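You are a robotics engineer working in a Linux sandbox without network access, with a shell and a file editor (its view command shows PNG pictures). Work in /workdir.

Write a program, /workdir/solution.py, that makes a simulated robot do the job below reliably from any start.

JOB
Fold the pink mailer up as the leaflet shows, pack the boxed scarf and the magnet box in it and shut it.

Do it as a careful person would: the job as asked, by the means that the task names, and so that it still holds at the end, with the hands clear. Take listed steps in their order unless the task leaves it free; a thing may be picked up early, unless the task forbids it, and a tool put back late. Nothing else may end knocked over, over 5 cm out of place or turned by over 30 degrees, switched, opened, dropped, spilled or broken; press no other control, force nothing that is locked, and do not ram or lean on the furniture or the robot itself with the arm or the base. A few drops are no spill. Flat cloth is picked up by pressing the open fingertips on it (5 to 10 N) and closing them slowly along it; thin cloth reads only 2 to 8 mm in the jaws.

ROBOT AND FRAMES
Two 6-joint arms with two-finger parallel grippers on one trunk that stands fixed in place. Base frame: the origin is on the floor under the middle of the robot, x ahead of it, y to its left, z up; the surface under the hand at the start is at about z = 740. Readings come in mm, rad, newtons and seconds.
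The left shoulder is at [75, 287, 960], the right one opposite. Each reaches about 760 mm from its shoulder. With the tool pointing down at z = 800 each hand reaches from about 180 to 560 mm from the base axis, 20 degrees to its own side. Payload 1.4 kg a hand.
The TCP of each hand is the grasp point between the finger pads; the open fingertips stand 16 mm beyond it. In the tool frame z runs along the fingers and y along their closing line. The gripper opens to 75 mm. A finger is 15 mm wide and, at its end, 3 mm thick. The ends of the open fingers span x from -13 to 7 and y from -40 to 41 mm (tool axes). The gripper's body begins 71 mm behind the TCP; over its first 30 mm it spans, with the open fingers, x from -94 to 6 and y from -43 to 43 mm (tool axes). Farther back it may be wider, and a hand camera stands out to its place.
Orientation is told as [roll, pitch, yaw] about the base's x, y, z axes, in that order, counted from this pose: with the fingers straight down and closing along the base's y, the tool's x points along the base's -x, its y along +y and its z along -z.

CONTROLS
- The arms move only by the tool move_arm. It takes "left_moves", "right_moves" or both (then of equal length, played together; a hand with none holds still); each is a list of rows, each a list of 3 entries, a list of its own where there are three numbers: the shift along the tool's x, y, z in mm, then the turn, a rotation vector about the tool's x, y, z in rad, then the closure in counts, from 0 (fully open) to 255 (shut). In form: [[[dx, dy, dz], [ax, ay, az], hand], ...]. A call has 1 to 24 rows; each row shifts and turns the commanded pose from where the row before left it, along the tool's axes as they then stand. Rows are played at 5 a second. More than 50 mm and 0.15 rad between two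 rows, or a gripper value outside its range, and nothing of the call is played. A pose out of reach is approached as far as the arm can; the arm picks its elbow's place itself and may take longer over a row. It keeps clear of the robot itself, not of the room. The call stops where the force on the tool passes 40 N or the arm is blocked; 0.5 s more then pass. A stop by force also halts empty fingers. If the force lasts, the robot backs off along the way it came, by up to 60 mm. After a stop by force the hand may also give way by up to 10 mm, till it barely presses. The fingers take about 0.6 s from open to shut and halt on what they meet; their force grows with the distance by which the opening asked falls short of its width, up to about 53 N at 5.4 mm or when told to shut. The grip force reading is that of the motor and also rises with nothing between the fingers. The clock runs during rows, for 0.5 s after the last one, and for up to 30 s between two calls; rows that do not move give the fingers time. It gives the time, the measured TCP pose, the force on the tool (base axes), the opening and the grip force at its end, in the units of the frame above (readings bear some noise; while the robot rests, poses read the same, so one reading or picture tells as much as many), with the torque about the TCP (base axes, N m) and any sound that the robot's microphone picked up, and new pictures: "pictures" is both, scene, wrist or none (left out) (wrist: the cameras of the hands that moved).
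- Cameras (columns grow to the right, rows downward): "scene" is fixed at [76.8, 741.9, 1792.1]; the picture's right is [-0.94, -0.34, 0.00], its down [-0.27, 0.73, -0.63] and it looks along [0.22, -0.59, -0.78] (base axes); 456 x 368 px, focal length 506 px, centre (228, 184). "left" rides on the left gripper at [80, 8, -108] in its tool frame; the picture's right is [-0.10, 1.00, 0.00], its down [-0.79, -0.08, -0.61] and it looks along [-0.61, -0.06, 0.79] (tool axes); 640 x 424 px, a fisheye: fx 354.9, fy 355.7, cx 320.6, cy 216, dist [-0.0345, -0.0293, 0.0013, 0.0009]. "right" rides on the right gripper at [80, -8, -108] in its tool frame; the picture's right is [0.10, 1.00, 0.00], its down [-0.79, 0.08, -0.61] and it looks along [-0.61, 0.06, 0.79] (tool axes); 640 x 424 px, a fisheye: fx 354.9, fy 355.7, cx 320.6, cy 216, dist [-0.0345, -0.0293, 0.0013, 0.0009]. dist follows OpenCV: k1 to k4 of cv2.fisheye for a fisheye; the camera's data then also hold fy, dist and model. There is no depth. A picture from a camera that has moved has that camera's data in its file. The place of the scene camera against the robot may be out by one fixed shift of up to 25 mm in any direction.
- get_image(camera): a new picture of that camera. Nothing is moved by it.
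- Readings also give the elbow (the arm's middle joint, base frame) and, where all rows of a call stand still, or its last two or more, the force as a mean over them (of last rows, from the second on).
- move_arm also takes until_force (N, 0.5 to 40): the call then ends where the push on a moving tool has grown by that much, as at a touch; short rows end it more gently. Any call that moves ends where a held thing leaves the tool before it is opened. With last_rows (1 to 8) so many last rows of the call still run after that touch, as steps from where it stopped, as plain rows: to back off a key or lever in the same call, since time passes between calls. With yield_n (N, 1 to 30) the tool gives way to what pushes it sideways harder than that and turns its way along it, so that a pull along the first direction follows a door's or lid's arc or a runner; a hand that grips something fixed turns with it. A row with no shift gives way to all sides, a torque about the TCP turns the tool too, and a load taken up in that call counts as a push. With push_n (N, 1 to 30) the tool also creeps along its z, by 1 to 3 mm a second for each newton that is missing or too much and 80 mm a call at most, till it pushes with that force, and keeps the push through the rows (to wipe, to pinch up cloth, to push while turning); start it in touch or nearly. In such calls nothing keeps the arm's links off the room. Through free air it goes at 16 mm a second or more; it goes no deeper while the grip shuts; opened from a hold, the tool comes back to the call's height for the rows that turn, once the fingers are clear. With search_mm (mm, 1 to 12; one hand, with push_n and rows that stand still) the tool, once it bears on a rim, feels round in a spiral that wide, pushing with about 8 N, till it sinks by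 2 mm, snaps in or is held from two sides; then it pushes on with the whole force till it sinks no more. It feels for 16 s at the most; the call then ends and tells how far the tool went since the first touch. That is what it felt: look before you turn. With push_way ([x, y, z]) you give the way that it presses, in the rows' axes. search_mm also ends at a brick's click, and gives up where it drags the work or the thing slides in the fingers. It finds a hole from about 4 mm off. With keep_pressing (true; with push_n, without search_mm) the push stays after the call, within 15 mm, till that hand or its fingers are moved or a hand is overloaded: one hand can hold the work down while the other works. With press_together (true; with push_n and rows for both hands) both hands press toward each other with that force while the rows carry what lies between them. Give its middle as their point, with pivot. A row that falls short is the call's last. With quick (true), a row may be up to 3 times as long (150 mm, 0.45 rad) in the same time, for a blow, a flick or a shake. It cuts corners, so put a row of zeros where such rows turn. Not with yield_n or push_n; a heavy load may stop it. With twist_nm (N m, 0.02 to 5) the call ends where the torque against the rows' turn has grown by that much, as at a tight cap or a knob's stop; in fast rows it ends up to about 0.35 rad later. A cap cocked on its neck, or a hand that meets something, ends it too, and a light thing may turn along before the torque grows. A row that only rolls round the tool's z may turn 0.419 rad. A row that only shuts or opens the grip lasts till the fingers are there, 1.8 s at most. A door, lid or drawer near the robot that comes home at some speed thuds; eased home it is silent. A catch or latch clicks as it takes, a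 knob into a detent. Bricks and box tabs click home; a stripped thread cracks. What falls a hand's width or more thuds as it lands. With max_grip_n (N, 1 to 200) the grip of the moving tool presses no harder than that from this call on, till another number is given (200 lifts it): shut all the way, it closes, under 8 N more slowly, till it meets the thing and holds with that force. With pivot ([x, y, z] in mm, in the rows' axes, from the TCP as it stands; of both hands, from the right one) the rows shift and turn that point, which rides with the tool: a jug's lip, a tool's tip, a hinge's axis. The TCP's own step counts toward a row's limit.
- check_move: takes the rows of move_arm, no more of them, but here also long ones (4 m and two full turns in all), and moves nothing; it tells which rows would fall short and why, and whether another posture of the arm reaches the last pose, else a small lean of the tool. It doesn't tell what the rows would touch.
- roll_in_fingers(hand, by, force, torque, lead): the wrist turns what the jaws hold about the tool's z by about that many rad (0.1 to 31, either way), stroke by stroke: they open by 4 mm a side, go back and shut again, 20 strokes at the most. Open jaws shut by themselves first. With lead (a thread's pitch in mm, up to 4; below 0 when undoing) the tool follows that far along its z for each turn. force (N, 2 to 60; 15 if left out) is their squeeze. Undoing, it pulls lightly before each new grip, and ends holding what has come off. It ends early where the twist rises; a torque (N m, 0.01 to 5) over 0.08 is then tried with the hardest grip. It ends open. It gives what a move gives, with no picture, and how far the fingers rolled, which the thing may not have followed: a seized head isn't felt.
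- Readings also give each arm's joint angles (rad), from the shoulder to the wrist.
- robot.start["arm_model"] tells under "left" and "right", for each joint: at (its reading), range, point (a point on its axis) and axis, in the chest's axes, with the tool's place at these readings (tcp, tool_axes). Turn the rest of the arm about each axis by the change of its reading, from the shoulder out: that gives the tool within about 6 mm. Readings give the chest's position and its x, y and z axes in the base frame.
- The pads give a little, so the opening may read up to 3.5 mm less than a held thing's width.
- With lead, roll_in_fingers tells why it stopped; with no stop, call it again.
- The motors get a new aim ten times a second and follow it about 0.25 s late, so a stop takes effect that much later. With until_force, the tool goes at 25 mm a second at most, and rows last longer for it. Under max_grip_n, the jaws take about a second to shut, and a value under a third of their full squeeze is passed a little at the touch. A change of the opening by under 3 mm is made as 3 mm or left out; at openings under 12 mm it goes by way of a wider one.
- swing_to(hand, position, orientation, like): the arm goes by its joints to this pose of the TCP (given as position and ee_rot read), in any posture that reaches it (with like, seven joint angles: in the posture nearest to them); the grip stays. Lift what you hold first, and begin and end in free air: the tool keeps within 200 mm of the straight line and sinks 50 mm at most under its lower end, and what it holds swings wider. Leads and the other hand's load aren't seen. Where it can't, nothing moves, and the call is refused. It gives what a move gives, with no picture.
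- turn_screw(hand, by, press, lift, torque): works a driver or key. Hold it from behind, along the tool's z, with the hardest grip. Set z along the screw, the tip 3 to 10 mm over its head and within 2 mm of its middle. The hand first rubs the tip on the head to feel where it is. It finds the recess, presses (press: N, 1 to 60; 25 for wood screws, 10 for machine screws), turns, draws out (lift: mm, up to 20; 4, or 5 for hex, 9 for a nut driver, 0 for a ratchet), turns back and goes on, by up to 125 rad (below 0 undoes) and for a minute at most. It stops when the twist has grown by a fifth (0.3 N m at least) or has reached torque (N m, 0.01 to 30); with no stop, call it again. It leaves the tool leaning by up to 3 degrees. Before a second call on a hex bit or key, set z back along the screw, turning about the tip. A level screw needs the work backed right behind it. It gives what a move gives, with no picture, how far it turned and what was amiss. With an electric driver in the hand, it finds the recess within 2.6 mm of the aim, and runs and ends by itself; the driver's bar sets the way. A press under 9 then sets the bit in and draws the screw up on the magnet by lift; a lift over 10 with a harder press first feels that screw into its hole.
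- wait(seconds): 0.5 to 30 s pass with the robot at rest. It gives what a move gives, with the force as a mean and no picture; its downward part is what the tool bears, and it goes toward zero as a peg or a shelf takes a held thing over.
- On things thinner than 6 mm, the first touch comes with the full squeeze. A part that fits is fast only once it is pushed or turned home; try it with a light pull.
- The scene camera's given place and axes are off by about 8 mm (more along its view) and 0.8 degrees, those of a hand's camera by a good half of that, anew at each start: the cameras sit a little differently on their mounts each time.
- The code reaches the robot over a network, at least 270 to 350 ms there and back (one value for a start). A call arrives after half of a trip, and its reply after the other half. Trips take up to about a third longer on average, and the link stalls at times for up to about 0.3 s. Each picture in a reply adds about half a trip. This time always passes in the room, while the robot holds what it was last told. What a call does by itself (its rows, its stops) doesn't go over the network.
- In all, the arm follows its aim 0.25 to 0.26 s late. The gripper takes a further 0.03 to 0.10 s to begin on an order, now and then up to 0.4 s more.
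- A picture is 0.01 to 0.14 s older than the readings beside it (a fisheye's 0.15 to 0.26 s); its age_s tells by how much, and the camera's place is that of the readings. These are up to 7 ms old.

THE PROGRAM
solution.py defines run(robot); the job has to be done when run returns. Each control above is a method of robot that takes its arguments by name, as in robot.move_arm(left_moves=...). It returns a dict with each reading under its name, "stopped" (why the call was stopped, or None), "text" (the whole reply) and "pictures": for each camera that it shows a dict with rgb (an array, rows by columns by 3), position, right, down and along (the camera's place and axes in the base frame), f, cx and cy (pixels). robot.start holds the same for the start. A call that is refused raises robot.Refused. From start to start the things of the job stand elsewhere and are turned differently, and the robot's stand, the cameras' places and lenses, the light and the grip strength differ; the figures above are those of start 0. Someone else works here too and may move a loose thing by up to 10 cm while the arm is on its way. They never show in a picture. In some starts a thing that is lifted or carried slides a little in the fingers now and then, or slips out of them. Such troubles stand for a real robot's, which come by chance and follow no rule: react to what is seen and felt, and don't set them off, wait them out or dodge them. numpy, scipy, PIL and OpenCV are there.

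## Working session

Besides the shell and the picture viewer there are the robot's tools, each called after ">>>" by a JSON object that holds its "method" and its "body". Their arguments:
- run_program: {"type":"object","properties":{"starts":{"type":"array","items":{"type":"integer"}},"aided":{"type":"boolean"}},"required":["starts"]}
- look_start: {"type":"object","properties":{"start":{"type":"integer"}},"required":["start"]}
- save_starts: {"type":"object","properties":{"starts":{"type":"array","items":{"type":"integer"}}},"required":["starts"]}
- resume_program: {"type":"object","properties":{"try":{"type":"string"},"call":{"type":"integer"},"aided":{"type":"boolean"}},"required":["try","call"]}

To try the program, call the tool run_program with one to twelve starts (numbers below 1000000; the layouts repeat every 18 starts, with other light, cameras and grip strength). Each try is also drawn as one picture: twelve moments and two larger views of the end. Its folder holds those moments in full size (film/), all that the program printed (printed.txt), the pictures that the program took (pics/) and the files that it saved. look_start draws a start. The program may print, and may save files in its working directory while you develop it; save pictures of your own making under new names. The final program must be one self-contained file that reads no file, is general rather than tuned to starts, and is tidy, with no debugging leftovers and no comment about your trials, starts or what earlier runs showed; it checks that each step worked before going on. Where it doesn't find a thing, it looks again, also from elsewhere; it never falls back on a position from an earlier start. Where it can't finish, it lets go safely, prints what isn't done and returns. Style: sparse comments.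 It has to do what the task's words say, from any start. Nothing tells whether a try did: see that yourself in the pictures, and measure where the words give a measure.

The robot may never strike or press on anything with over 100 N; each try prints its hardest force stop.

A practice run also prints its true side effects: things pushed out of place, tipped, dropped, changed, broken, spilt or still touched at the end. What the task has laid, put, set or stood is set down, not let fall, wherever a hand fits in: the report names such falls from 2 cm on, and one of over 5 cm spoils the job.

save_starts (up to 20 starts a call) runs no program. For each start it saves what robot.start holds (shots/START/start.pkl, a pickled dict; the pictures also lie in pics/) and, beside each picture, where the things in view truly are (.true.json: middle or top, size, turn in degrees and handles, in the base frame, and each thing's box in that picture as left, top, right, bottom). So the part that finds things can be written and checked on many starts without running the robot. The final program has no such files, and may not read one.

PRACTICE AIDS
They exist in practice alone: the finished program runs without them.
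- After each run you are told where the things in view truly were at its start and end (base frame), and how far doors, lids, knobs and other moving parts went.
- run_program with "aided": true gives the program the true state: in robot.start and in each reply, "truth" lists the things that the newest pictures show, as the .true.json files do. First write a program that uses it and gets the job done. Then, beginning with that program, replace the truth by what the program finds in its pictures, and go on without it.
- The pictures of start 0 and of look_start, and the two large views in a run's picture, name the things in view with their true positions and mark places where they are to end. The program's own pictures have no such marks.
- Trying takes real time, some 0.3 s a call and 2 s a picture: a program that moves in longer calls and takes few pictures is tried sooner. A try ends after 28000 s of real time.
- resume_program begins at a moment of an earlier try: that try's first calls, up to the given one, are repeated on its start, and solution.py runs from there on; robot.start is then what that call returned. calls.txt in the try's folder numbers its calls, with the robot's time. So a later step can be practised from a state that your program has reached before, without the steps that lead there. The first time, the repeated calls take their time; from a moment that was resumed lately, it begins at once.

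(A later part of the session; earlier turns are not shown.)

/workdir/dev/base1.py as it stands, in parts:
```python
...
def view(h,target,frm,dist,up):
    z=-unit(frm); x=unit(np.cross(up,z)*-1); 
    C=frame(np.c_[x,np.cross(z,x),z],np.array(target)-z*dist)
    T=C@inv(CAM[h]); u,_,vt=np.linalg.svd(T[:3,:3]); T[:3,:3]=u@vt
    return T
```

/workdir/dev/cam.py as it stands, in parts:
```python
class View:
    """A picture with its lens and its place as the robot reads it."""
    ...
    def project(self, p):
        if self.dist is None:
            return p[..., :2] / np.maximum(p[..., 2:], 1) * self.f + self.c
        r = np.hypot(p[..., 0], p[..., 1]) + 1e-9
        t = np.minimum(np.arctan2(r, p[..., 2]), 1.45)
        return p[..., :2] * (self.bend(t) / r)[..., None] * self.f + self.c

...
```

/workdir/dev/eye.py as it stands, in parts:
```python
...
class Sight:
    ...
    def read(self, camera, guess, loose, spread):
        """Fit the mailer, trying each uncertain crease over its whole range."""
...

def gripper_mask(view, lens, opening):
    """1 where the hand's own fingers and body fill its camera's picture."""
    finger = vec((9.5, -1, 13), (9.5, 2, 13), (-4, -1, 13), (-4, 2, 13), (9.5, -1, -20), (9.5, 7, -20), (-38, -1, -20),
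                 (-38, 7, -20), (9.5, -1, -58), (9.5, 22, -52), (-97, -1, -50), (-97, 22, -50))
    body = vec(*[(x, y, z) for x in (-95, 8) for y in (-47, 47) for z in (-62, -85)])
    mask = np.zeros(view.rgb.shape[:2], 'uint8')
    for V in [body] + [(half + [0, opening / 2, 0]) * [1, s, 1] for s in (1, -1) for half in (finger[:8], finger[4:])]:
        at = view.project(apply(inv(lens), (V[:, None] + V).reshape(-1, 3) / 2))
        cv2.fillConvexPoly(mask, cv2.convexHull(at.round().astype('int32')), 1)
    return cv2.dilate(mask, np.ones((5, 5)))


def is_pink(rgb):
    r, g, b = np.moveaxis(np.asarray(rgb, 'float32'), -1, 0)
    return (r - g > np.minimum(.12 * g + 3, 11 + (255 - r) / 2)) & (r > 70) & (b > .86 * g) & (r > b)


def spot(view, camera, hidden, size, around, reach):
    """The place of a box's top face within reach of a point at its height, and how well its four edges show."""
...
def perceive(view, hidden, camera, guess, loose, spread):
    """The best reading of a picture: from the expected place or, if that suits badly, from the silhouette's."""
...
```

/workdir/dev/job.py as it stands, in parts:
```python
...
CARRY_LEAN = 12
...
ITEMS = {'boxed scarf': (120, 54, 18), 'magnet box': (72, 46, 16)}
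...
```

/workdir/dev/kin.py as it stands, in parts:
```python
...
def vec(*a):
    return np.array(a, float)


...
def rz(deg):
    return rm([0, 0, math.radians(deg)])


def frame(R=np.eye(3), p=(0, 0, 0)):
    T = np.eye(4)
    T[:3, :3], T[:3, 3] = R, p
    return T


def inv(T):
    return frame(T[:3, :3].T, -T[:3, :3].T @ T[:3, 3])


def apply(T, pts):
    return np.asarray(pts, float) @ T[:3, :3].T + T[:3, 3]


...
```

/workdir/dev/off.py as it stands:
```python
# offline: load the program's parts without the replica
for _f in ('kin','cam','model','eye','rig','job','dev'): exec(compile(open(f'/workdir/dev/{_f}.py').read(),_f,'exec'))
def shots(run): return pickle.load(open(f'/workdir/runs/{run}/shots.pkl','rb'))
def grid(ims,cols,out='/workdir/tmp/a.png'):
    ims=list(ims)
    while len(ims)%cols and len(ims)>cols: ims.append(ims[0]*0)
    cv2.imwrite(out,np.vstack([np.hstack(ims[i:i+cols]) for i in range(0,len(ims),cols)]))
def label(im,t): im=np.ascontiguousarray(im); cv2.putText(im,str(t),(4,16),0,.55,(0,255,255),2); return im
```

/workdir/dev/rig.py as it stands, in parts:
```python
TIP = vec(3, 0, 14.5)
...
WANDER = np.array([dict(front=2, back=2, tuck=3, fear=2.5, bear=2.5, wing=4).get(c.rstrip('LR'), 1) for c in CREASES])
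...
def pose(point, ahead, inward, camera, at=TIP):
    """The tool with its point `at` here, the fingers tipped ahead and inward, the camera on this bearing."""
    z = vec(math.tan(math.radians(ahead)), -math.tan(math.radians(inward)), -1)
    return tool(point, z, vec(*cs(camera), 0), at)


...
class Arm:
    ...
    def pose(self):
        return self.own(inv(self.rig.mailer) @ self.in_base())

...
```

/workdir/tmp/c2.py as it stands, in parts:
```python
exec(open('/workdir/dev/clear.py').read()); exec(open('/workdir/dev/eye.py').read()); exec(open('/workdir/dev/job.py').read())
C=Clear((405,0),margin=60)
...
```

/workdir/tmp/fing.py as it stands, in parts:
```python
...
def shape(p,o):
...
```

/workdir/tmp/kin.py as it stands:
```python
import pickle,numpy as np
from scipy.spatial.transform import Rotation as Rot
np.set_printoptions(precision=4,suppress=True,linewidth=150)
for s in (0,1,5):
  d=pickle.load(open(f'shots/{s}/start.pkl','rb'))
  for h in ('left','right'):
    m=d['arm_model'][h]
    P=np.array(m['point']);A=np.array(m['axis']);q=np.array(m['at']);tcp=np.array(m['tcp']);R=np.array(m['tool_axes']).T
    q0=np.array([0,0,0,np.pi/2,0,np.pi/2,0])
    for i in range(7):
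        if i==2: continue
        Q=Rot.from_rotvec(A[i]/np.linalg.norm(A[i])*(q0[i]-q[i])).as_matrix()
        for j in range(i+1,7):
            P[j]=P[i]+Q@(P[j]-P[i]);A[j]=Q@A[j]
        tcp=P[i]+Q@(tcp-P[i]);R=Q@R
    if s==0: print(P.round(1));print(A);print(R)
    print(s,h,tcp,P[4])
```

```bash
cd /workdir && python - <<'E'
s=open('dev/eye.py').read()
s=s.replace("& (r > 70) & (b > .86 * g) & (r > b)","& (r > 70) & (r > b) & ((r * b > 1.1 * g * g) | (b >= g))")
old=s[s.index("def gripper_mask"):s.index("def is_pink")]
new='''def hull_mask(view, lens, solids):
    """1 where these convex solids, each given by its corners in the tool's frame, show in the hand's camera."""
    mask = np.zeros(view.rgb.shape[:2], 'uint8')
    for V in solids:
        at = view.project(apply(inv(lens), (V[:, None] + V).reshape(-1, 3) / 2))
        cv2.fillConvexPoly(mask, cv2.convexHull(at.round().astype('int32')), 1)
    return cv2.dilate(mask, np.ones((5, 5)))


def gripper_mask(view, lens, opening):
    finger = vec((9.5, -1, 13), (9.5, 2, 13), (-4, -1, 13), (-4, 2, 13), (9.5, -1, -20), (9.5, 7, -20), (-38, -1, -20),
                 (-38, 7, -20), (9.5, -1, -58), (9.5, 22, -52), (-97, -1, -50), (-97, 22, -50))
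    body = vec(*[(x, y, z) for x in (-95, 8) for y in (-47, 47) for z in (-62, -85)])
    fingers = [(half + [0, opening / 2, 0]) * [1, s, 1] for s in (1, -1) for half in (finger[:8], finger[4:])]
    return hull_mask(view, lens, [body, *fingers])


'''
s=s.replace(old,new); open('dev/eye.py','w').write(s)
E
cat > tmp/pl.py <<'E'
import os; os.environ['OMP_NUM_THREADS']=os.environ['OPENBLAS_NUM_THREADS']='1'
exec(open('/workdir/dev/off.py').read()); cv2.setNumThreads(1)
Z=[]
for r in sorted(glob.glob('/workdir/runs/039_*')):
    S=shots(r.split('/')[-1])
    for k,z in enumerate(S):
        if z.get('by',[''])[-1]=='place' and 43<z['opening']<55 and S[k+1].get('note')=='down': Z.append((r[-7:],z,[y for y in S[k+1:] if y.get('note','').startswith('inside')][0]))
def one(i):
    r,z,after=Z[i]; view=View(z['pic']); s=1 if z['arm']=='left' else -1; name='boxed scarf' if z['opening']>50 else 'magnet box'; L,W,H=ITEMS[name]
    own=lambda C: apply(C@inv(z['lens']),TIP)*[1,s,1]
    G=pose((0,0,4),0,CARRY_LEAN,90); V=apply(inv(G),vec(*[(x*(W/2+2),y*(L/2+5),u) for x in(1,-1) for y in(1,-1) for u in(-3,H+3)]))
    view.rgb=view.rgb*(1-hull_mask(view,z['lens'],[V]))[...,None]
    sp=vec(*z['spread'].values()); sp=np.minimum(np.hypot(sp,WANDER),np.maximum(sp,4*WANDER))
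    f=perceive(view,gripper_mask(view,z['lens'],z['opening']),z['camera'],vec(*z['prior'].values()),max(z['drift'],5),sp)
    t=after['things']; M=frame(rz(t['pink mailer']['yaw']+90),t['pink mailer']['centre'])
    return f"{r} {z['n']} {name[:5]} old {own(z['fit']['camera'])-own(z['camera'])} {z['fit']['hits'].sum():.0f}/{z['fit']['shown'].sum():.0f} new {own(f['camera'])-own(z['camera'])} {f['hits'].sum():.0f}/{f['shown'].sum():.0f} landed {apply(inv(M),vec(*t[name]['centre']))*[1,s,1]} yaw {(t[name]['yaw']-t['pink mailer']['yaw']+90)%180-90:.0f}"
import multiprocessing as mp
with mp.get_context('fork').Pool(2) as P: print('\n'.join(x for x in P.map(one,range(len(Z))) if x))
E
python tmp/pl.py
cat > tmp/sp.py <<'E'
import os; os.environ['OMP_NUM_THREADS']=os.environ['OPENBLAS_NUM_THREADS']='1'
exec(open('/workdir/dev/off.py').read()); cv2.setNumThreads(1)
Z=[(r[-7:],z) for r in sorted(glob.glob('/workdir/runs/039_*')) for z in shots(r.split('/')[-1]) if 'item' in z]
def one(i):
    r,z=Z[i]; view=View(z['pic']); U,q=spot(view,z['base'],gripper_mask(view,z['lens'],z['opening']),ITEMS[z['item']],z['around'],z['reach'])
    d=np.linalg.norm(U[:2,3]-z['things'][z['item']]['centre'][:2]); return r,z['n'],z['item'][:5],round(z['q'],2),round(q,2),round(d),round(U[2,3]-z['around'][2])
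import multiprocessing as mp
with mp.get_context('fork').Pool(2) as P: R=P.map(one,range(len(Z)))
print(len(R),'dz range of good',min(r[6] for r in R if r[5]<30),max(r[6] for r in R if r[5]<30)); [print(*r) for r in R if r[4]<.9 or r[5]>30]
E
python tmp/sp.py
```

```text
_start0 346 boxed old [-4.6  0.2 -5.9] 43/69 new [-4.5  0.2 -5.8] 42/50 landed [ 0.2  2.  11. ] yaw 0
_start0 388 magne old [ 4.2  6.2 -1.1] 56/66 new [ 3.9  6.2 -1.1] 36/40 landed [ 0.9  1.1 28. ] yaw -1
_start1 358 boxed old [-0.8 -4.2 -0.9] 35/49 new [-0.7 -4.  -0.8] 35/36 landed [ 2.   0.2 11. ] yaw 0
_start1 388 magne old [ 6.9 -1.9 -6. ] 50/54 new [ 7.4 -0.9 -4.2] 36/36 landed [ 2.4  2.7 28. ] yaw -1
start10 384 boxed old [ 7.2 -2.6 -1.3] 64/90 new [ 7.2 -2.6 -1.2] 64/64 landed [ 7.1  2.9 11. ] yaw -1
start10 412 magne old [-5.7  0.7 -1.6] 53/63 new [-5.7  1.  -1.5] 36/42 landed [-0.  0. 28.] yaw 0
start13 366 boxed old [ 1.   5.3 -1.2] 35/58 new [ 0.4  3.7 -3.5] 34/34 landed [ 3.7  3.3 11. ] yaw 2
start13 395 magne old [ 3.9  2.2 -3.1] 53/68 new [ 3.7  2.1 -3.2] 43/44 landed [ 2.2  1.8 28. ] yaw 0
_start2 332 boxed old [ 0.6 -0.2 -5.6] 46/68 new [ 0.5 -0.2 -5.5] 44/46 landed [ 4.   0.9 11. ] yaw 0
_start3 392 boxed old [-2.4  2.  -0.4] 40/64 new [-2.1  2.3 -0.3] 38/40 landed [ 3.  -0.3 11. ] yaw 0
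_start3 421 magne old [12.3  0.7 -4.7] 42/66 new [12.2  0.4 -6. ] 36/39 landed [ 0.8  2.1 28. ] yaw -1
_start7 335 boxed old [7.5 4.2 1.5] 46/110 new [ 3.9 31.  -6. ] 82/94 landed [10.9 18.  11. ] yaw -1
_start9 349 boxed old [ 6.6  2.5 -1.5] 27/64 new [ 5.1 10.1 -4. ] 44/46 landed [ 6.1 10.6 11. ] yaw 0
_start9 378 magne old [ 0.3  5.3 -4.3] 20/70 new [-20.9   3.2  -7.4] 46/58 landed [-9.2  7.2 28. ] yaw 2
79 dz range of good -7 30
_start0 365 magne -0.03 -0.03 334 10
_start0 371 magne 0.1 0.1 558 -1
_start0 403 magne -0.09 0.36 31 41
_start0 412 magne 0.17 0.18 11 -4
_start0 424 magne -0.04 -0.04 14 19
_start0 433 magne 0.06 0.06 418 0
_start0 436 magne -0.03 0.03 300 0
_start0 445 magne -0.01 0.01 37 0
start10 370 boxed 0.71 0.71 11 6
start13 358 boxed 0.78 0.78 21 -4
start13 386 magne 0.69 0.69 14 0
_start2 350 magne 0.25 0.25 310 39
_start2 356 magne 0.2 0.2 309 39
_start2 361 magne 0.17 0.17 309 40
_start2 375 magne 0.2 0.2 310 39
_start3 376 boxed 0.82 0.82 6 1
_start3 381 boxed 0.51 0.51 7 -2
_start7 350 boxed 0.0 0.0 216 0
_start7 353 boxed 0.01 0.01 345 0
_start7 356 boxed 0.0 0.0 529 0
_start7 359 boxed -0.04 -0.04 33 0
_start7 362 boxed -0.04 -0.15 445 0
_start7 365 boxed -0.49 0.07 403 -4
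```

```bash
cd /workdir && wc -l dev/*.py && cat mk.sh && cat dev/job.py
```

```text
    63 dev/base1.py
    33 dev/cam.py
    54 dev/clear.py
   127 dev/dev.py
    15 dev/ev.py
    47 dev/exp.py
   347 dev/eye.py
     6 dev/film.py
    27 dev/fork.py
    13 dev/hdr.py
     4 dev/ids.py
   702 dev/job.py
    93 dev/kin.py
    55 dev/model.py
     8 dev/off.py
    11 dev/pics.py
    14 dev/rep.py
   291 dev/rig.py
    13 dev/sheet.py
   208 dev/sim.py
    85 dev/track0.py
     9 dev/try.py
    29 dev/var.py
    25 dev/x1.py
     5 dev/x10.py
    15 dev/x11.py
    64 dev/x2.py
    80 dev/x3.py
    89 dev/x4.py
    65 dev/x5.py
    70 dev/x6.py
    28 dev/x7.py
    47 dev/x8.py
    34 dev/x9.py
  2776 total
cd /workdir/dev; cat kin.py cam.py model.py eye.py rig.py job.py dev.py $1.py > ../solution.py


WORK_X = 408
CARRY_LEAN = 12


def span(a, b, step):
    return np.linspace(a, b, 1 + max(1, math.ceil(abs(b - a) / step)))


def along(table, t):
    """The columns of a table of rows, interpolated at t on its first column."""
    table = np.array(table, float)
    return [np.interp(t, table[:, 0], column) for column in table.T[1:]]


def wall_axes(end, wall, ear=0):
    """Up a wall (end: -1 front, 1 back), out along its ear, and the ear's inward normal."""
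    (c, s), (C, S) = cs(wall), cs(ear)
    inward, side = vec(-end * s, 0, c), vec(0, 1, 0)
    return vec(end * c, 0, s), C * side + S * inward, C * inward - S * side


def ear_point(end, wall, ear, up, out, off=0):
    u, d, n = wall_axes(end, wall, ear)
    return vec(WALL_X * end, EAR_Y, CARD / 2) + up * u + out * d - off * n


def ear_pinch(end, table, wall, camera_up=False, opening=0):
    """The tool on an ear; the table's rows are wall angle, ear angle, slant of the fingers, up and out."""
    ear, slant, up, out = along(table, wall)
    u, d, _ = wall_axes(end, wall, ear)
    c, s = cs(slant)
    return tool(ear_point(end, wall, ear, up, out), -(c * d + s * u), (c * u - s * d) * (1 if camera_up else -1),
                TIP + [0, max(0, opening / 2 - 2), 0])


BACK_ARC = [(0, 42, -5, 38, 23), (20, 42, 10, 38, 23), (58, 38, 28, 38, 24), (80, 15, 29, 39, 24),
            (100, -15, 29, 39, 24), (130, -24, 29, 39, 24), (158, -35, 29, 39, 24)]
FRONT_LIFT = [(0, 42, 0, 38, 16), (30, 42, 18, 39, 16), (70, 28, 42, 41, 16), (95, 12, 46, 42, 16)]
FRONT_ARC = [(50, 20, 32, 38, 14), (70, 15, 32, 38, 14), (95, -10, 32, 38, 14), (130, -22, 32, 38, 14),
             (165, -38, 32, 37, 14)]
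EAR_LIFT = [(6, 0), (14, 1), (24, 5), (32, 9.5), (38, 15)]
SIDE_LIFT = [(6, 0), (14, 0), (34, -2), (48, 2), (58, 8), (70, 16), (82, 27)]
# ear angle, then the tool's ahead, inward and camera bearing
SWEEP = {-1: [(-25, 25, 34, 247), (20, 25, 27, 245), (60, 20, 26, 243), (100, 10, 26, 240), (150, -11, 28, 249)],
         1: [(-50, -2, 28, 208), (20, -2, 30, 232), (50, 13, 36, 240), (100, 25, 42, 243), (150, 35, 44, 246)]}
# the inner fingertip's x, y and z, the tool's ahead and inward lean and the opening
RAISE = [(-13, 199, 7, 27, 38, 0), (-13, 192, 20, 27, 38, 0), (-13, 181, 41, 27, 38, 0), (-13, 163, 63, 27, 38, 14),
         (-13, 141, 79, 27, 36, 40), (-13, 119, 89, 27, 34, 64), (-13, 96, 94, 27, 32, 64), (-13, 76, 91, 27, 32, 64)]
ROLL = [(-13, 62, 83, 27, 32, 64), (-13, 53, 71, 27, 30, 64), (-13, 50, 57, 27, 24, 62), (-13, 53, 44, 27, 16, 54),
        (-13, 60, 32, 27, 12, 42), (-9, 62, 21, 30, 6, 36), (-6, 65, 13, 31, 0, 30)]
REROLL = [(-13, 100, 94, 27, 32, 75), (-13, 60, 84, 27, 32, 75), (-13, 30, 78, 27, 32, 75), (-13, 35, 60, 27, 25, 64),
          (-13, 42, 44, 27, 16, 54), (-13, 54, 32, 27, 12, 42), *ROLL[-2:]]
PINCH = [(-6, 70, 15, 31, 0, 22), (-6, 74, 19, 31, 0, 17), (-6, 77.5, 24, 31, 0, 13)]
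WALL, EAR = {-1: 'front', 1: 'back'}, {-1: 'fear', 1: 'bear'}
ITEMS = {'boxed scarf': (120, 54, 18), 'magnet box': (72, 46, 16)}


def astride(x, y, z, ahead=27, inward=0, opening=0):
    return pose((x, y, z), ahead, inward, 180, TIP - [0, opening / 2, 0])


def flap(name, back, lid, angle):
    """A flap of the lid as a frame: origin on its crease, x along the lid, y outward, z into the box."""
    F = fold({'back': back, 'lid': lid, name: angle})[name]
    origin = {'wingL': (115.3, WING_Y), 'tuck': (219.7, 0), 'lid': (115.3, 0)}[name]
    return F @ frame(p=[*origin, CARD / 2])


def flap_pinch(F, x, y, slant):
    c, s = cs(slant)
    return F @ tool((x, y, 0), vec(-c, -s, 0), vec(-s, c, 0))


class Job(Rig):
    def survey(self):
        self.mailer = frame(p=(WORK_X, 0, TABLE))
        views = [View(picture) for picture in self.robot.start['pictures'].values()]
        move, _ = seek([Shade(view, inv(self.mailer) @ view.pose) for view in views], self.angles, 210, (-24, 0, 24))
        self.mailer = self.mailer @ move
        self.calibrate()

    def calibrate(self):
        over = pose((-30, 110, 110), 10, 15, 180)
        shots = {arm: [] for arm in self.arms}
        for opening in (75, 0):
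            self.go({arm: [over] for arm in self.arms}, opening=opening, still=4)
            for arm in self.arms:
                shots[arm].append((self.picture(arm), arm.opening))
        for arm in self.arms:
            arm.lens = find_lens(arm.s, shots[arm])
            self.look(arm)

    def park(self, *arms):
        self.go({arm: [pose((-50, 220, 130), 10, 20, 150)] for arm in arms}, still=1)
        for arm in arms:
            arm.resync()

    def inspect(self, arm, *mishaps):
        """Look at the whole mailer from above one side; failing that, from elsewhere and for any fold."""
        for point, camera in (((0, 190, 120), 170), ((-40, 210, 170), 160), ((-70, 150, 190), 185)):
            arm.go(pose(point, 5, 30, camera), still=1)
            arm.resync()
            if self.look(arm, *mishaps):
                return
            self.spread, self.drift = {c: max(spread, 20) for c, spread in self.spread.items()}, 40
        raise Trouble('the mailer is not to be seen')

    def hold(self, arm, x, y, ahead, inward, camera, force=20, short=0):
        """Press the floor down; short keeps the wrist in front of the upright lid on the way there."""
        def at(z, short=0):
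            return pose((x - short, y, z), ahead, inward, camera)
        arm.go(shifted(at(105, short), (-15, 40, 0)), at(80, short), at(20, short), at(20), opening=0, still=2)
        self.look(arm)
        arm.settle(at(9), tries=1, near=2)
        for less in (0, 3, 6):
            arm.press(5, rows=4)
            if arm.press(force - less, rows=6, keep_pressing=True):
                return
        raise Trouble('the mailer could not be held down')

    def unhold(self, arm):
        arm.rise(20)
        T = arm.pose()
        arm.go(shifted(T, (-10, 10, 70)), shifted(T, (-25, 90, 95)))
        self.park(arm)

    def pry(self, arm, x, edge, lift, ahead, preload, opening, **expected):
        """Lift a flap off the table by the friction of one finger pad on its cut edge; lift has rows of up, inward."""
        def at(gap, z):
            return pose((x, edge + gap, z), ahead, 7, 188, vec(7, opening / 2, 14.5))
        arm.go(at(25, 85), at(16, 60), at(14, 20), opening=opening, still=2)
        self.look(arm)
        arm.settle(at(8, 10), near=2)
        arm.go(at(7, 3), step=5)
        arm.press(7, rows=7)
        self.note(arm, 'down', False)
        arm.press(3, by=(0, apply(at(-preload, 0), TIP)[1] - arm.tip()[1], 0), rows=6)
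        self.note(arm, 'preloaded', False)
        inward, top = self.mailer[:3, 1] * -arm.s, lift[-1][0]
        path = [shifted(arm.aim, inward * along(lift, up)[0] + UP * up) for up in span(6, top, 3.5)]
        self.play({arm: [(T, arm.grip) for T in path + path[-1:]]})
        self.note(arm, 'pried')
        arm.sag = np.zeros(6)
        arm.go(at(14, top + 2), still=1)
        arm.level(0)
        arm.expect(**expected)
        self.look(arm)

    def pry_ear(self, arm, end):
        for preload in (15, 21, 27, 21):
            if arm.angle(EAR[end]) > 10:
                return
            self.pry(arm, end * 80, 134.5, EAR_LIFT, 18 if end > 0 else 5, preload, 75, **{EAR[end]: (12, 9)})
        if arm.angle(EAR[end]) < 10:
            raise Trouble('an ear would not lift off the table')

    def scoop_ear(self, arm, end, at):
        """Pinch an ear of a wall that lies flat, one finger sliding in under it."""
        self.pry_ear(arm, end)
        T = at(0, 36)
        arm.go(shifted(T, (0, 62, 40)), opening=36)
        arm.settle(shifted(T, (0, 45, -3)), 1)
        self.look(arm)
        low = UP * (4 - apply(T, TIP + [0, 16, 0])[2])
        arm.settle(shifted(T, low + (0, 36, 0)), 1)
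        arm.go(shifted(T, low + (0, 12, 0)), shifted(T, (0, -2, -1)), step=8, still=1)
        arm.go(*[at(0, o) for o in (29, 22, 15, 8)], opening=(29, 22, 15, 8), still=1)
        arm.set_grip(0, rows=4, max_grip_n=25)
        self.note(arm, 'grip')

    def pinch_ear(self, arm, T):
        arm.go(shifted(T, -T[:3, 2] * 70), opening=34)
        arm.settle(shifted(T, -T[:3, 2] * 45), 1)
        self.look(arm)
        arm.go(T, step=10, still=1)
        arm.set_grip(0, rows=4, max_grip_n=200)
        self.note(arm, 'grip')

    def turn(self, arm, at, *stops):
        """Carry the pinched ear round through these wall angles; False as soon as the fingers are empty."""
        for a, b in zip(stops, stops[1:]):
            if arm.opening > 1:
                arm.go(*[at(t) for t in span(a, b, 4)[1:]], still=1)
                self.note(arm, f'turn {b}', False)
        return arm.opening > 1

    def let_go(self, arm, end, wall, ear):
        """wall, ear: the angles that they should spring back to."""
        held, T, self.drift = arm.opening > 1, arm.pose(), 15
        arm.set_grip(26, max_grip_n=200)
        arm.go(shifted(T, -T[:3, 2] * 50 + (0, 10, 5)), still=1)
        arm.expect(**{WALL[end]: (wall, 10) if held else (40, 25), EAR[end]: (ear, 10 if held else 20)})
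        self.look(arm)
        arm.go(shifted(T, -T[:3, 2] * 70 + (-15, 35, 20)))

    def push_blank(self, end, x):
        """Both hands push on the side panels' edges at this end till the mailer's middle is at x, square."""
        def at(gap, z):
            return pose((end * (49.7 + gap), 186, z), 0, 33, 90)
        self.go({arm: [shifted(at(12, 70), (0, 25, 0)), at(12, 16)] for arm in self.arms}, opening=0, still=2)
        for arm in self.arms:
            self.look(arm)
            arm.settle(at(12, 5), tries=1, near=2)
        goal = frame(p=[x, self.mailer[1, 3], TABLE])
        way = {arm: goal @ arm.own(at(1.5, 0)) for arm in self.arms}
        self.press({arm: np.zeros(3) for arm in self.arms}, 2, rows=4)
        for gain in (1, 1.2):
            by = {arm: (apply(way[arm], TIP) - apply(arm.in_base(), TIP)) * [gain, 0, 0] for arm in self.arms}
            self.press(by, 2, rows=3 + int(max(abs(b[0]) for b in by.values()) / 8))
        self.press({arm: vec(end * 16, 0, 0) for arm in self.arms}, 1, rows=3)
        self.mailer = goal
        for arm in self.arms:
            arm.rise(15)
        self.go({arm: [shifted(at(15, 70), (0, 25, 0))] for arm in self.arms}, still=1)
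        for arm in self.arms:
            self.look(arm)

    def square(self, slack=12, nearer_only=False):
        x, yaw = self.mailer[0, 3], math.degrees(math.asin(self.mailer[1, 0]))
        ahead = 186 * abs(cs(yaw)[1])
        if x > WORK_X + slack or abs(yaw) > slack / 2.4:
            self.push_blank(1, min(WORK_X, x - ahead))
        if self.mailer[0, 3] < WORK_X - slack and not nearer_only:
            self.push_blank(-1, WORK_X)

    def back_wall(self, arm):
        """Fold the wall far past upright and keep it there a while, so that it stays up."""
        def at(wall, opening=0):
            tilt, yaw = along([(60, 0, 0), (80, 2, 0), (105, 2, 0), (125, 0, 4), (155, 0, 12)], wall)
            return frame(rz(yaw) @ rx(tilt), UP * 1.5 * tilt) @ ear_pinch(1, BACK_ARC, wall, False, opening)
        for _ in range(4):
            self.park(arm)
            self.hold(arm.other, -8, 42, 18, 20, 90)
            start = self.angles['back'] if self.angles['back'] > 20 else 0
            if start:
                self.pinch_ear(arm, at(start))
            else:
                self.scoop_ear(arm, 1, at)
            if self.turn(arm, at, start, max(start, 40), max(start, 65)):
                arm.set_grip(0, max_grip_n=200)
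            held = self.turn(arm, at, max(start, 65), 92)
            self.unhold(arm.other)
            if held:
                self.mailer = frame(p=[WORK_X, self.mailer[1, 3], TABLE])
                arm.go(at(100), step=10)
            if self.turn(arm, at, 100, 140, 162):
                self.robot.wait(seconds=10)
            self.turn(arm, at, 162, 97)
            arm.expect(wing=(-10, 12), tuck=(5, 12), front=(2, 5))
            arm.other.expect(bear=(-15, 10))
            self.let_go(arm, 1, 89, -10)
            self.park(*self.arms)
            self.square()
            if self.angles['back'] > 68:
                return
        raise Trouble('the back wall would not stay up')

    def front_wall(self, arm):
        """Lift the wall with one grip on its ear, then fold it far past upright with another."""
        def lifting(wall, opening=0):
            return ear_pinch(-1, FRONT_LIFT, wall, True, opening)

        def over(wall):
            return ear_pinch(-1, FRONT_ARC, wall)
        self.hold(arm.other, 14, 52, 5, 25, 76, short=58)
        for _ in range(6):
            if self.angles['front'] < 22:
                self.scoop_ear(arm, -1, lifting)
                self.turn(arm, lifting, 0, 60, 96, 65)
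                self.let_go(arm, -1, 40, 15)
            else:
                start = max(self.angles['front'], 50)
                arm.go(pose((-90, 170, 110), 10, 35, 150))
                self.pinch_ear(arm, over(start))
                if self.turn(arm, over, start, 120, 157):
                    self.robot.wait(seconds=10)
                self.turn(arm, over, 157, 97)
                arm.other.expect(fear=(-20, 10))
                self.let_go(arm, -1, 89, -10)
            if self.angles['front'] > 72:
                self.park(arm)
                self.unhold(arm.other)
                return self.square(slack=24)
        raise Trouble('the front wall would not stay up')

    def hold_floor(self, arm):
        self.hold(arm, -14, 51, 9, 23, 91)

    def sweep_ear(self, arm, end, last):
        def at(angle):
            lean = along([(0, self.angles[WALL[end]]), (40, 86), (100, 86), (160, 78)], angle)[0]
            return pose(ear_point(end, lean, angle, 19, 32, 4.5), *along(SWEEP[end], angle))
        first = min(arm.angle(EAR[end]), 20) - 30
        wide = shifted(at(first), (end * 8, 42, 8))
        arm.go(pose((end * 25, 190, 110), 5, 28, 240), shifted(wide, (0, 20, 55)), wide, opening=0, still=2)
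        self.look(arm)
        arm.settle(shifted(at(first), (end * 6, 26, 0)), tries=1, near=3)
        arm.go(*[at(t) for t in span(first, last, 10)], step=12, still=1)
        if last > 150:
            arm.settle(at(last), near=2.5)
            self.robot.wait(seconds=4)
< truncated lines 341-413 >
...ar=(90, 1))
            self.over_ridge(arm, -28, 82, 17, 5, 2, dict(outer=52, top=53, inner=66))
            if arm.angle('outer') > 75:
                for force in (5, 11, 17, 22):
                    arm.press(force, rows=5 if force < 9 else 3)
                    self.note(arm, f'ridge {force}', False)
                arm.rise(18)
            if self.heard.count('click') > 1:
                return arm.expect(top=(86, 3), inner=(94, 3), front=(89, 2), back=(89, 2))
        raise Trouble('a side wall did not latch')

    def start_tabs(self, arm):
        """A light pinch brings the tabs over their slots, and sliding down the wall draws them in."""
        self.follow(arm, PINCH, 2)
        arm.set_grip(0, rows=5, max_grip_n=16)
        self.note(arm, 'pinched', False)
        if 6 < arm.opening < 12:
            self.mailer = self.mailer @ frame(p=(0, arm.s * (arm.tip()[1] - 84.7), 0))
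            for force in (12, 20, 26):
                if 'click' not in self.heard and arm.tip()[2] > 7:
                    arm.press(force, rows=5)
                    self.note(arm, f'slid {force}', False)
        self.leave_wall(arm)
        self.drift = 8

    def over_ridge(self, arm, x, y, ahead, inward, opening, *mishaps):
        def at(z):
            return pose((x, y, z), ahead, inward, 180)
        arm.go(at(82), opening=opening, still=2)
        self.look(arm, *mishaps)
        arm.settle(at(72))

    def take_wall(self, arm, z, x=-12, ahead=27):
        def at(z):
            return astride(x, 84.7, z, ahead)
        for _ in range(3):
            arm.go(at(84), opening=34, still=2)
            self.look(arm)
            arm.settle(at(76), 1)
            arm.go(at(z), step=15, still=1)
            arm.set_grip(0, rows=4, max_grip_n=200)
            self.note(arm, 'wall held')
            if 6 < arm.opening < 14:
                return
            self.leave_wall(arm)
        raise Trouble('a side wall could not be gripped')

    def hold_wall(self, arm):
        """Hold the box down by a finished side wall."""
        self.take_wall(arm, 32)
        for force in (6, 12):
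            arm.press(force, rows=3)
        arm.press(17, rows=3, keep_pressing=True)
        self.note(arm, 'holding', False)

    def leave_wall(self, arm):
        arm.set_grip(28, rows=3, max_grip_n=200)
        arm.rise(24)
        T = arm.pose()
        arm.go(shifted(T, (-8, 0, 80 - apply(T, TIP)[2])), step=15, still=1)

    def lean_lid(self, arm):
        """Bend the lid back, to make room for the wrists over the box."""
        def at(lid):
            return pose(apply(flap('lid', 86, 0, lid), (80, 58, 3)), 46, 12, 170)
        arm.go(*[at(a) for a in span(25, -44, 6)], opening=0, step=12, still=3)
        self.note(arm, 'lid leant')
        arm.go(at(-15), at(20), astride(-12, 85, 90, 31))
        arm.expect(lid=(-17, 9), back=(86, 3))

    def find(self, arm, name, around, reach):
        """The top of an item within reach of a point of the base frame, or None."""
        view = self.picture(arm)
        hidden = gripper_mask(view, arm.lens, arm.opening)
        U, quality = spot(view, arm.in_base() @ arm.lens, hidden, ITEMS[name], around, reach)
        return U if quality > .42 else None

    def search(self, name):
        arms = self.arms if name == 'boxed scarf' else self.arms[::-1]
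        for x, y, camera in ((-95, 300, 180), (-30, 400, 130), (-120, 170, 180)):
            for arm in arms:
                arm.go(pose((x, y, 220), 15, 5, camera), opening=75, still=2)
                U = self.find(arm, name, apply(self.mailer, (30, 270 * arm.s, ITEMS[name][2])), 280)
                if U is not None:
                    return U
                self.park(arm)
        raise Trouble(f'the {name} is nowhere to be seen')

    def pick(self, name):
        """Grip an item across its width and lift it a little; gives the arm, or None."""
        _, width, height = ITEMS[name]
        U = self.search(name)
        arm = self.left if apply(inv(self.mailer), U[:3, 3])[1] > 0 else self.right

        def at(up, out=0):
            V = arm.own(inv(self.mailer) @ U)
            bearing = (math.degrees(math.atan2(V[1, 0], V[0, 0])) - 35) % 180 + 35
            return frame(rz(bearing - 90), V[:3, 3]) @ pose((0, out, up - height), 0, CARRY_LEAN, 90)
        for up, out in ((105, 25), (44, 0), (44, 0), (44, 0), (44, 0)):
            arm.settle(at(up, out), 1, near=4, opening=75)
            before, U = U, self.find(arm, name, vec(*U[:2, 3], TABLE + height), 130)
            if U is None or not out and np.linalg.norm(U[:2, 3] - before[:2, 3]) < 9:
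                break
        if U is not None:
            arm.settle(at(30), 1)
            arm.go(at(4), step=9, still=2)
            arm.set_grip(0, rows=4, max_grip_n=30)
            self.note(arm, 'gripped')
            if abs(arm.opening - width) < 5:
                arm.go(at(20), step=10, still=1)
                if abs(arm.opening - width) < 5:
                    return arm
            arm.set_grip(75, max_grip_n=200)
        arm.rise(70)
        return None

    def place(self, arm, name, level):
        _, width, height = ITEMS[name]

        def at(up, y=0):
            return pose((2, y, up), 4, CARRY_LEAN, 90)
        if arm.tip()[1] > 200:
            arm.go(at(22, 200))
        arm.go(at(82, 185), at(82), still=2)
        self.look(arm)
        arm.settle(at(78), 1)
        if abs(arm.opening - width) < 5:
            arm.go(at(level + 9), step=14, still=1)
            arm.press(4, rows=5)
            self.note(arm, 'down')
        arm.set_grip(width + 7, rows=3, max_grip_n=200)
        arm.rise(12)
        arm.go(at(78), step=15, still=1)
        self.look(arm)
        packed = self.lies_inside(arm, name, level + height)
        arm.go(at(100, 150))
        self.park(arm)
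        return packed

    def lies_inside(self, arm, name, top):
        """Whether the middle of the box shows the colour of this item's top."""
        view = self.picture(arm)
        points = np.mgrid[-15:16:5, -24:25:6, top:top + 1].reshape(3, -1).T
        at = view.project(apply(inv(arm.in_base() @ arm.lens) @ self.mailer, points)).astype('float32')
        rgb = cv2.remap(view.rgb.astype('float32'), at[None, :, 0], at[None, :, 1], cv2.INTER_LINEAR)[0]
        bluish = rgb[:, 2] > 1.1 * rgb[:, 0]
        share = np.mean(bluish if name == 'boxed scarf' else ~bluish & (rgb[:, 1] > .84 * rgb[:, 0]))
        print('   inside', share, np.median(rgb, 0))
        return share > .55

    def pack(self, name, level):
        for _ in range(5):
            arm = self.pick(name)
            if arm and self.place(arm, name, level):
                return
        raise Trouble(f'the {name} could not be packed')

    def centre(self):
        """Slide the box by one wall to where both hands reach its lid well; gives the arm that holds it."""
        arm = self.left if self.mailer[1, 3] > 0 else self.right
        here, self.mailer = self.mailer, frame(p=[LID_X, 0, TABLE])
        self.park(arm.other)
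        path, self.mailer = between(here, self.mailer, 70), here
        self.steady(arm)
        for self.mailer in path:
            arm.go(astride(-32, 85, 46, 37), step=12)
        arm.settle(astride(-32, 85, 46, 37), 1)
        self.drift = 15
        return arm

    def steady(self, arm):
        """Grip a side wall at its front end, clear of the lid's wing."""
        arm.go(astride(-45, 135, 105, 33))
        self.take_wall(arm, 46, -32, 37)

    def start_wing(self, arm):
        """Pinch the wing and give it a first fold, bringing the lid upright on the way."""
        def at(lid, wing):
            return flap_pinch(flap('wingL', 89, lid, wing), 62, 30, 48)

        def first(share=0, away=0):
            now, upright = vec(self.angles['lid'], arm.angle('wing')), vec(-4, max(arm.angle('wing'), 0))
            R = at(-4, max(arm.angle('wing'), -5))[:3, :3]
            return frame(R, at(*now + share * (upright - now))[:3, 3] - R[:, 2] * away)
        arm.go(first(0, 75), first(0, 50), opening=50, still=2)
        self.look(arm)
        arm.go(first(), step=12, still=1)
        arm.go(*[first(t) for t in np.linspace(0, 1, 9)], opening=np.linspace(24, 0, 9), still=2, max_grip_n=25)
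        self.note(arm, 'clamped')
        arm.go(*[at(-4, wing) for wing in span(max(arm.angle('wing'), 0), WING_FOLD, 6)], still=1)
        self.note(arm, 'wing')
        arm.go(*[at(-4, wing) for wing in span(WING_FOLD, 42, 8)], still=1)
        T = at(-4, 42)
        arm.set_grip(30, max_grip_n=200)
        arm.go(shifted(T, -T[:3, 2] * 55), step=15, still=1)
        arm.expect(wing=(40, 12), lid=(-3, 7))
        self.look(arm, dict(wing=0))

    def crease_wing(self, arm):
        """Swing the wing in with the near finger and squeeze it flat against the lid, which the far finger backs."""
        def at(wing, away=0):
            c, s = cs(wing)
            opening = 32 * s + np.interp(wing, (100, 170), (14, 2))
            inward = np.interp(wing, (45, 90, 170), (0, WIN, 2))
            T = tool((68, WING_Y + 32 * c - inward + away, 32 * s + 1), vec(-cs(56)[0], -cs(56)[1], 0), vec(-1, 1, 0),
                     TIP - [0, opening / 2, 0])
            return flap('lid', 89, 0, self.angles['lid']) @ T, opening

        def swing(*wings, **how):
            poses, openings = zip(*map(at, wings))
            arm.go(*poses, opening=openings, **how)
        first = min(arm.angle('wing'), 80)
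        arm.go(at(first, 65)[0], at(first, 40)[0], opening=at(first)[1], still=2)
        self.look(arm)
        arm.settle(at(first, 22)[0], 1)
        swing(*span(first, 100, 8), step=10, still=1)
        self.note(arm, 'creased 100')
        swing(*span(100, 170, 8), step=10, still=2)
        self.note(arm, 'creased 170')
        self.robot.wait(seconds=4)
        swing(*span(170, 122, 12))
        arm.go(at(90, 22)[0], at(90, 60)[0], opening=at(90)[1], step=12, still=1)
        arm.expect(wing=(92, 12), lid=(self.angles['lid'], 6))
        self.look(arm, dict(wing=first))

    def fold_wing(self, arm):
        for _ in range(6):
            self.inspect(arm)
            if arm.angle('wing') > 86:
                return
            if arm.angle('wing') < 28:
                self.start_wing(arm)
            self.crease_wing(arm)
        raise Trouble('a wing of the lid would not stay folded')

    def fold_tuck(self, arm):
        """Pinch the tuck flap and give it a light fold: it has to stay springy to hold the lid shut."""
        def at(lid, tuck):
            return flap_pinch(flap('tuck', 89, lid, tuck), 28, 44, 52)
        for _ in range(4):
            if self.angles['tuck'] > 38:
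                return
            T = at(self.angles['lid'], self.angles['tuck'])
            arm.go(shifted(T, -T[:3, 2] * 55), opening=50, still=2)
            self.look(arm)
            lid, first = self.angles['lid'], self.angles['tuck']
            arm.go(at(lid, first), step=12, still=1)
            arm.set_grip(0, rows=4, max_grip_n=200)
            self.note(arm, 'tuck held', False)
            arm.go(*[at(np.interp(t, (first + 20, TUCK_FOLD), (lid, -14)), t) for t in span(first, TUCK_FOLD, 6)], still=2)
            self.note(arm, 'tuck')
            arm.go(*[at(np.interp(t, (50, TUCK_FOLD), (0, -14)), t) for t in span(TUCK_FOLD, 50, 6)], still=1)
            T = at(0, 50)
            arm.set_grip(36)
            arm.go(shifted(T, -T[:3, 2] * 55), step=15, still=1)
            arm.expect(tuck=(48, 12), lid=(-3, 7))
            self.look(arm, dict(tuck=5))
        raise Trouble('the tuck flap would not fold')

    def hold_ridge(self, arm):
        """Press the box down by the outer edge of a side wall, where the lid and its wing pass clear."""
        arm.go(pose((-18, 150, 100), 16, 24, 180), opening=6)
        self.over_ridge(arm, -8, 89, 16, 24, 6)
        for force in (5, 11, 17):
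            arm.press(force, rows=5 if force < 9 else 3)
        arm.press(RIDGE, rows=4, keep_pressing=True)
        self.note(arm, 'ridge')

    def leave_ridge(self, arm):
        arm.rise(20)
        arm.go(shifted(arm.pose(), (-15, 50, 25)))
        self.park(arm)

    def tuck_in(self, arm):
        """The near finger pushes the tuck flap in while the far one brings the lid down."""
        def at(point, side):
            return pose(point, AHEAD, LEAN, 90, TIP + [0, side, 0])

        def fork(lid, tuck, off=(0, 0, 0)):
            """The pose and the opening that put one fingertip on the flap and the other on the lid."""
            P = apply(flap('tuck', 89, lid, tuck), (np.interp(lid, (56, 69), (REACH, 27)), FORK_Y, -1.5))
            L = flap('lid', 89, 0, lid)
            opening = np.clip((apply(inv(L), P)[2] + 1.5) / -(L[:3, 2] @ at(P, 0)[:3, 1]), 30, 72)
            return at(P + off, -opening / 2), opening

        def bring(A, B, off):
            poses, openings = zip(*[fork(*k, off) for k in np.linspace(A, B, 6)])
            arm.go(*poses, opening=openings, step=6)
            if B[0] > 30:
                arm.settle(poses[-1], 2, near=2)
            self.note(arm, f'fork {B[0]:.0f} {B[1]:.0f} off {arm.tip() - apply(poses[-1], TIP)}', B[0] > 50)
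        T, opening = fork(self.angles['lid'], self.angles['tuck'], (0, 0, 25))
        arm.go(shifted(T, (0, 130, 25)), shifted(T, (0, 50, 0)), opening=opening, still=2)
        self.look(arm)
        lid, first, off = self.angles['lid'], self.angles['tuck'], np.zeros(3)
        arm.go(T)
        arm.settle(fork(lid, first, (0, 0, 7))[0], 1)
        path = [(lid, first), (lid + 8, 82), (44, 90)] if lid < 30 else [(lid, first), (44, 90)]
        for A, B in zip(path, path[1:]):
            bring(A, B, off)
        bring(path[-1], POISED, off)
        for _ in range(3):
            arm.expect(lid=(POISED[0] + 2, 6), tuck=(POISED[1] - 5, 10))
            self.drift, before = 8, self.mailer @ arm.own(fork(*POISED)[0])
            self.look(arm.other)
            short = sum(POISED) - self.angles['lid'] - self.angles['tuck']
            if short < 3 and np.linalg.norm((self.mailer @ arm.own(fork(*POISED)[0]) - before)[:3, 3]) < 3:
                break
            off[0] = min(off[0] + max(short, 0) / 4, 6)
            bring(POISED, POISED, off)
        for A, B in zip([POISED, *TUCK_PATH], TUCK_PATH):
            bring(A, B, off)
        arm.go(*[at((x, y, z), 32) for x, y, z in SHUT], opening=64, step=6, still=1)
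        self.note(arm, 'lowered')
        arm.press(10, rows=8)
        self.note(arm, 'home')
        self.robot.wait(seconds=10)
        arm.rise(20)
        arm.go(at((-40, 20, 125), 32), at((-40, 70, 140), 32), still=1)
        arm.expect(lid=(86, 8), tuck=(90, 8), back=(89, 3), front=(89, 3))
        self.inspect(arm, dict(lid=70, tuck=95), dict(lid=48, tuck=55))


LID_X, TUCK_FOLD, RIDGE, AHEAD, LEAN, FORK_Y, REACH, WING_FOLD, WIN = 395, 95, 22, 12, 27, -32, 40, 80, 8
POISED = (49, 113)
TUCK_PATH = [(58, 113), (69, 106)]
SHUT = [(2, -25, 83), (-18, -10, 80), (-32, 0, 70)]
```

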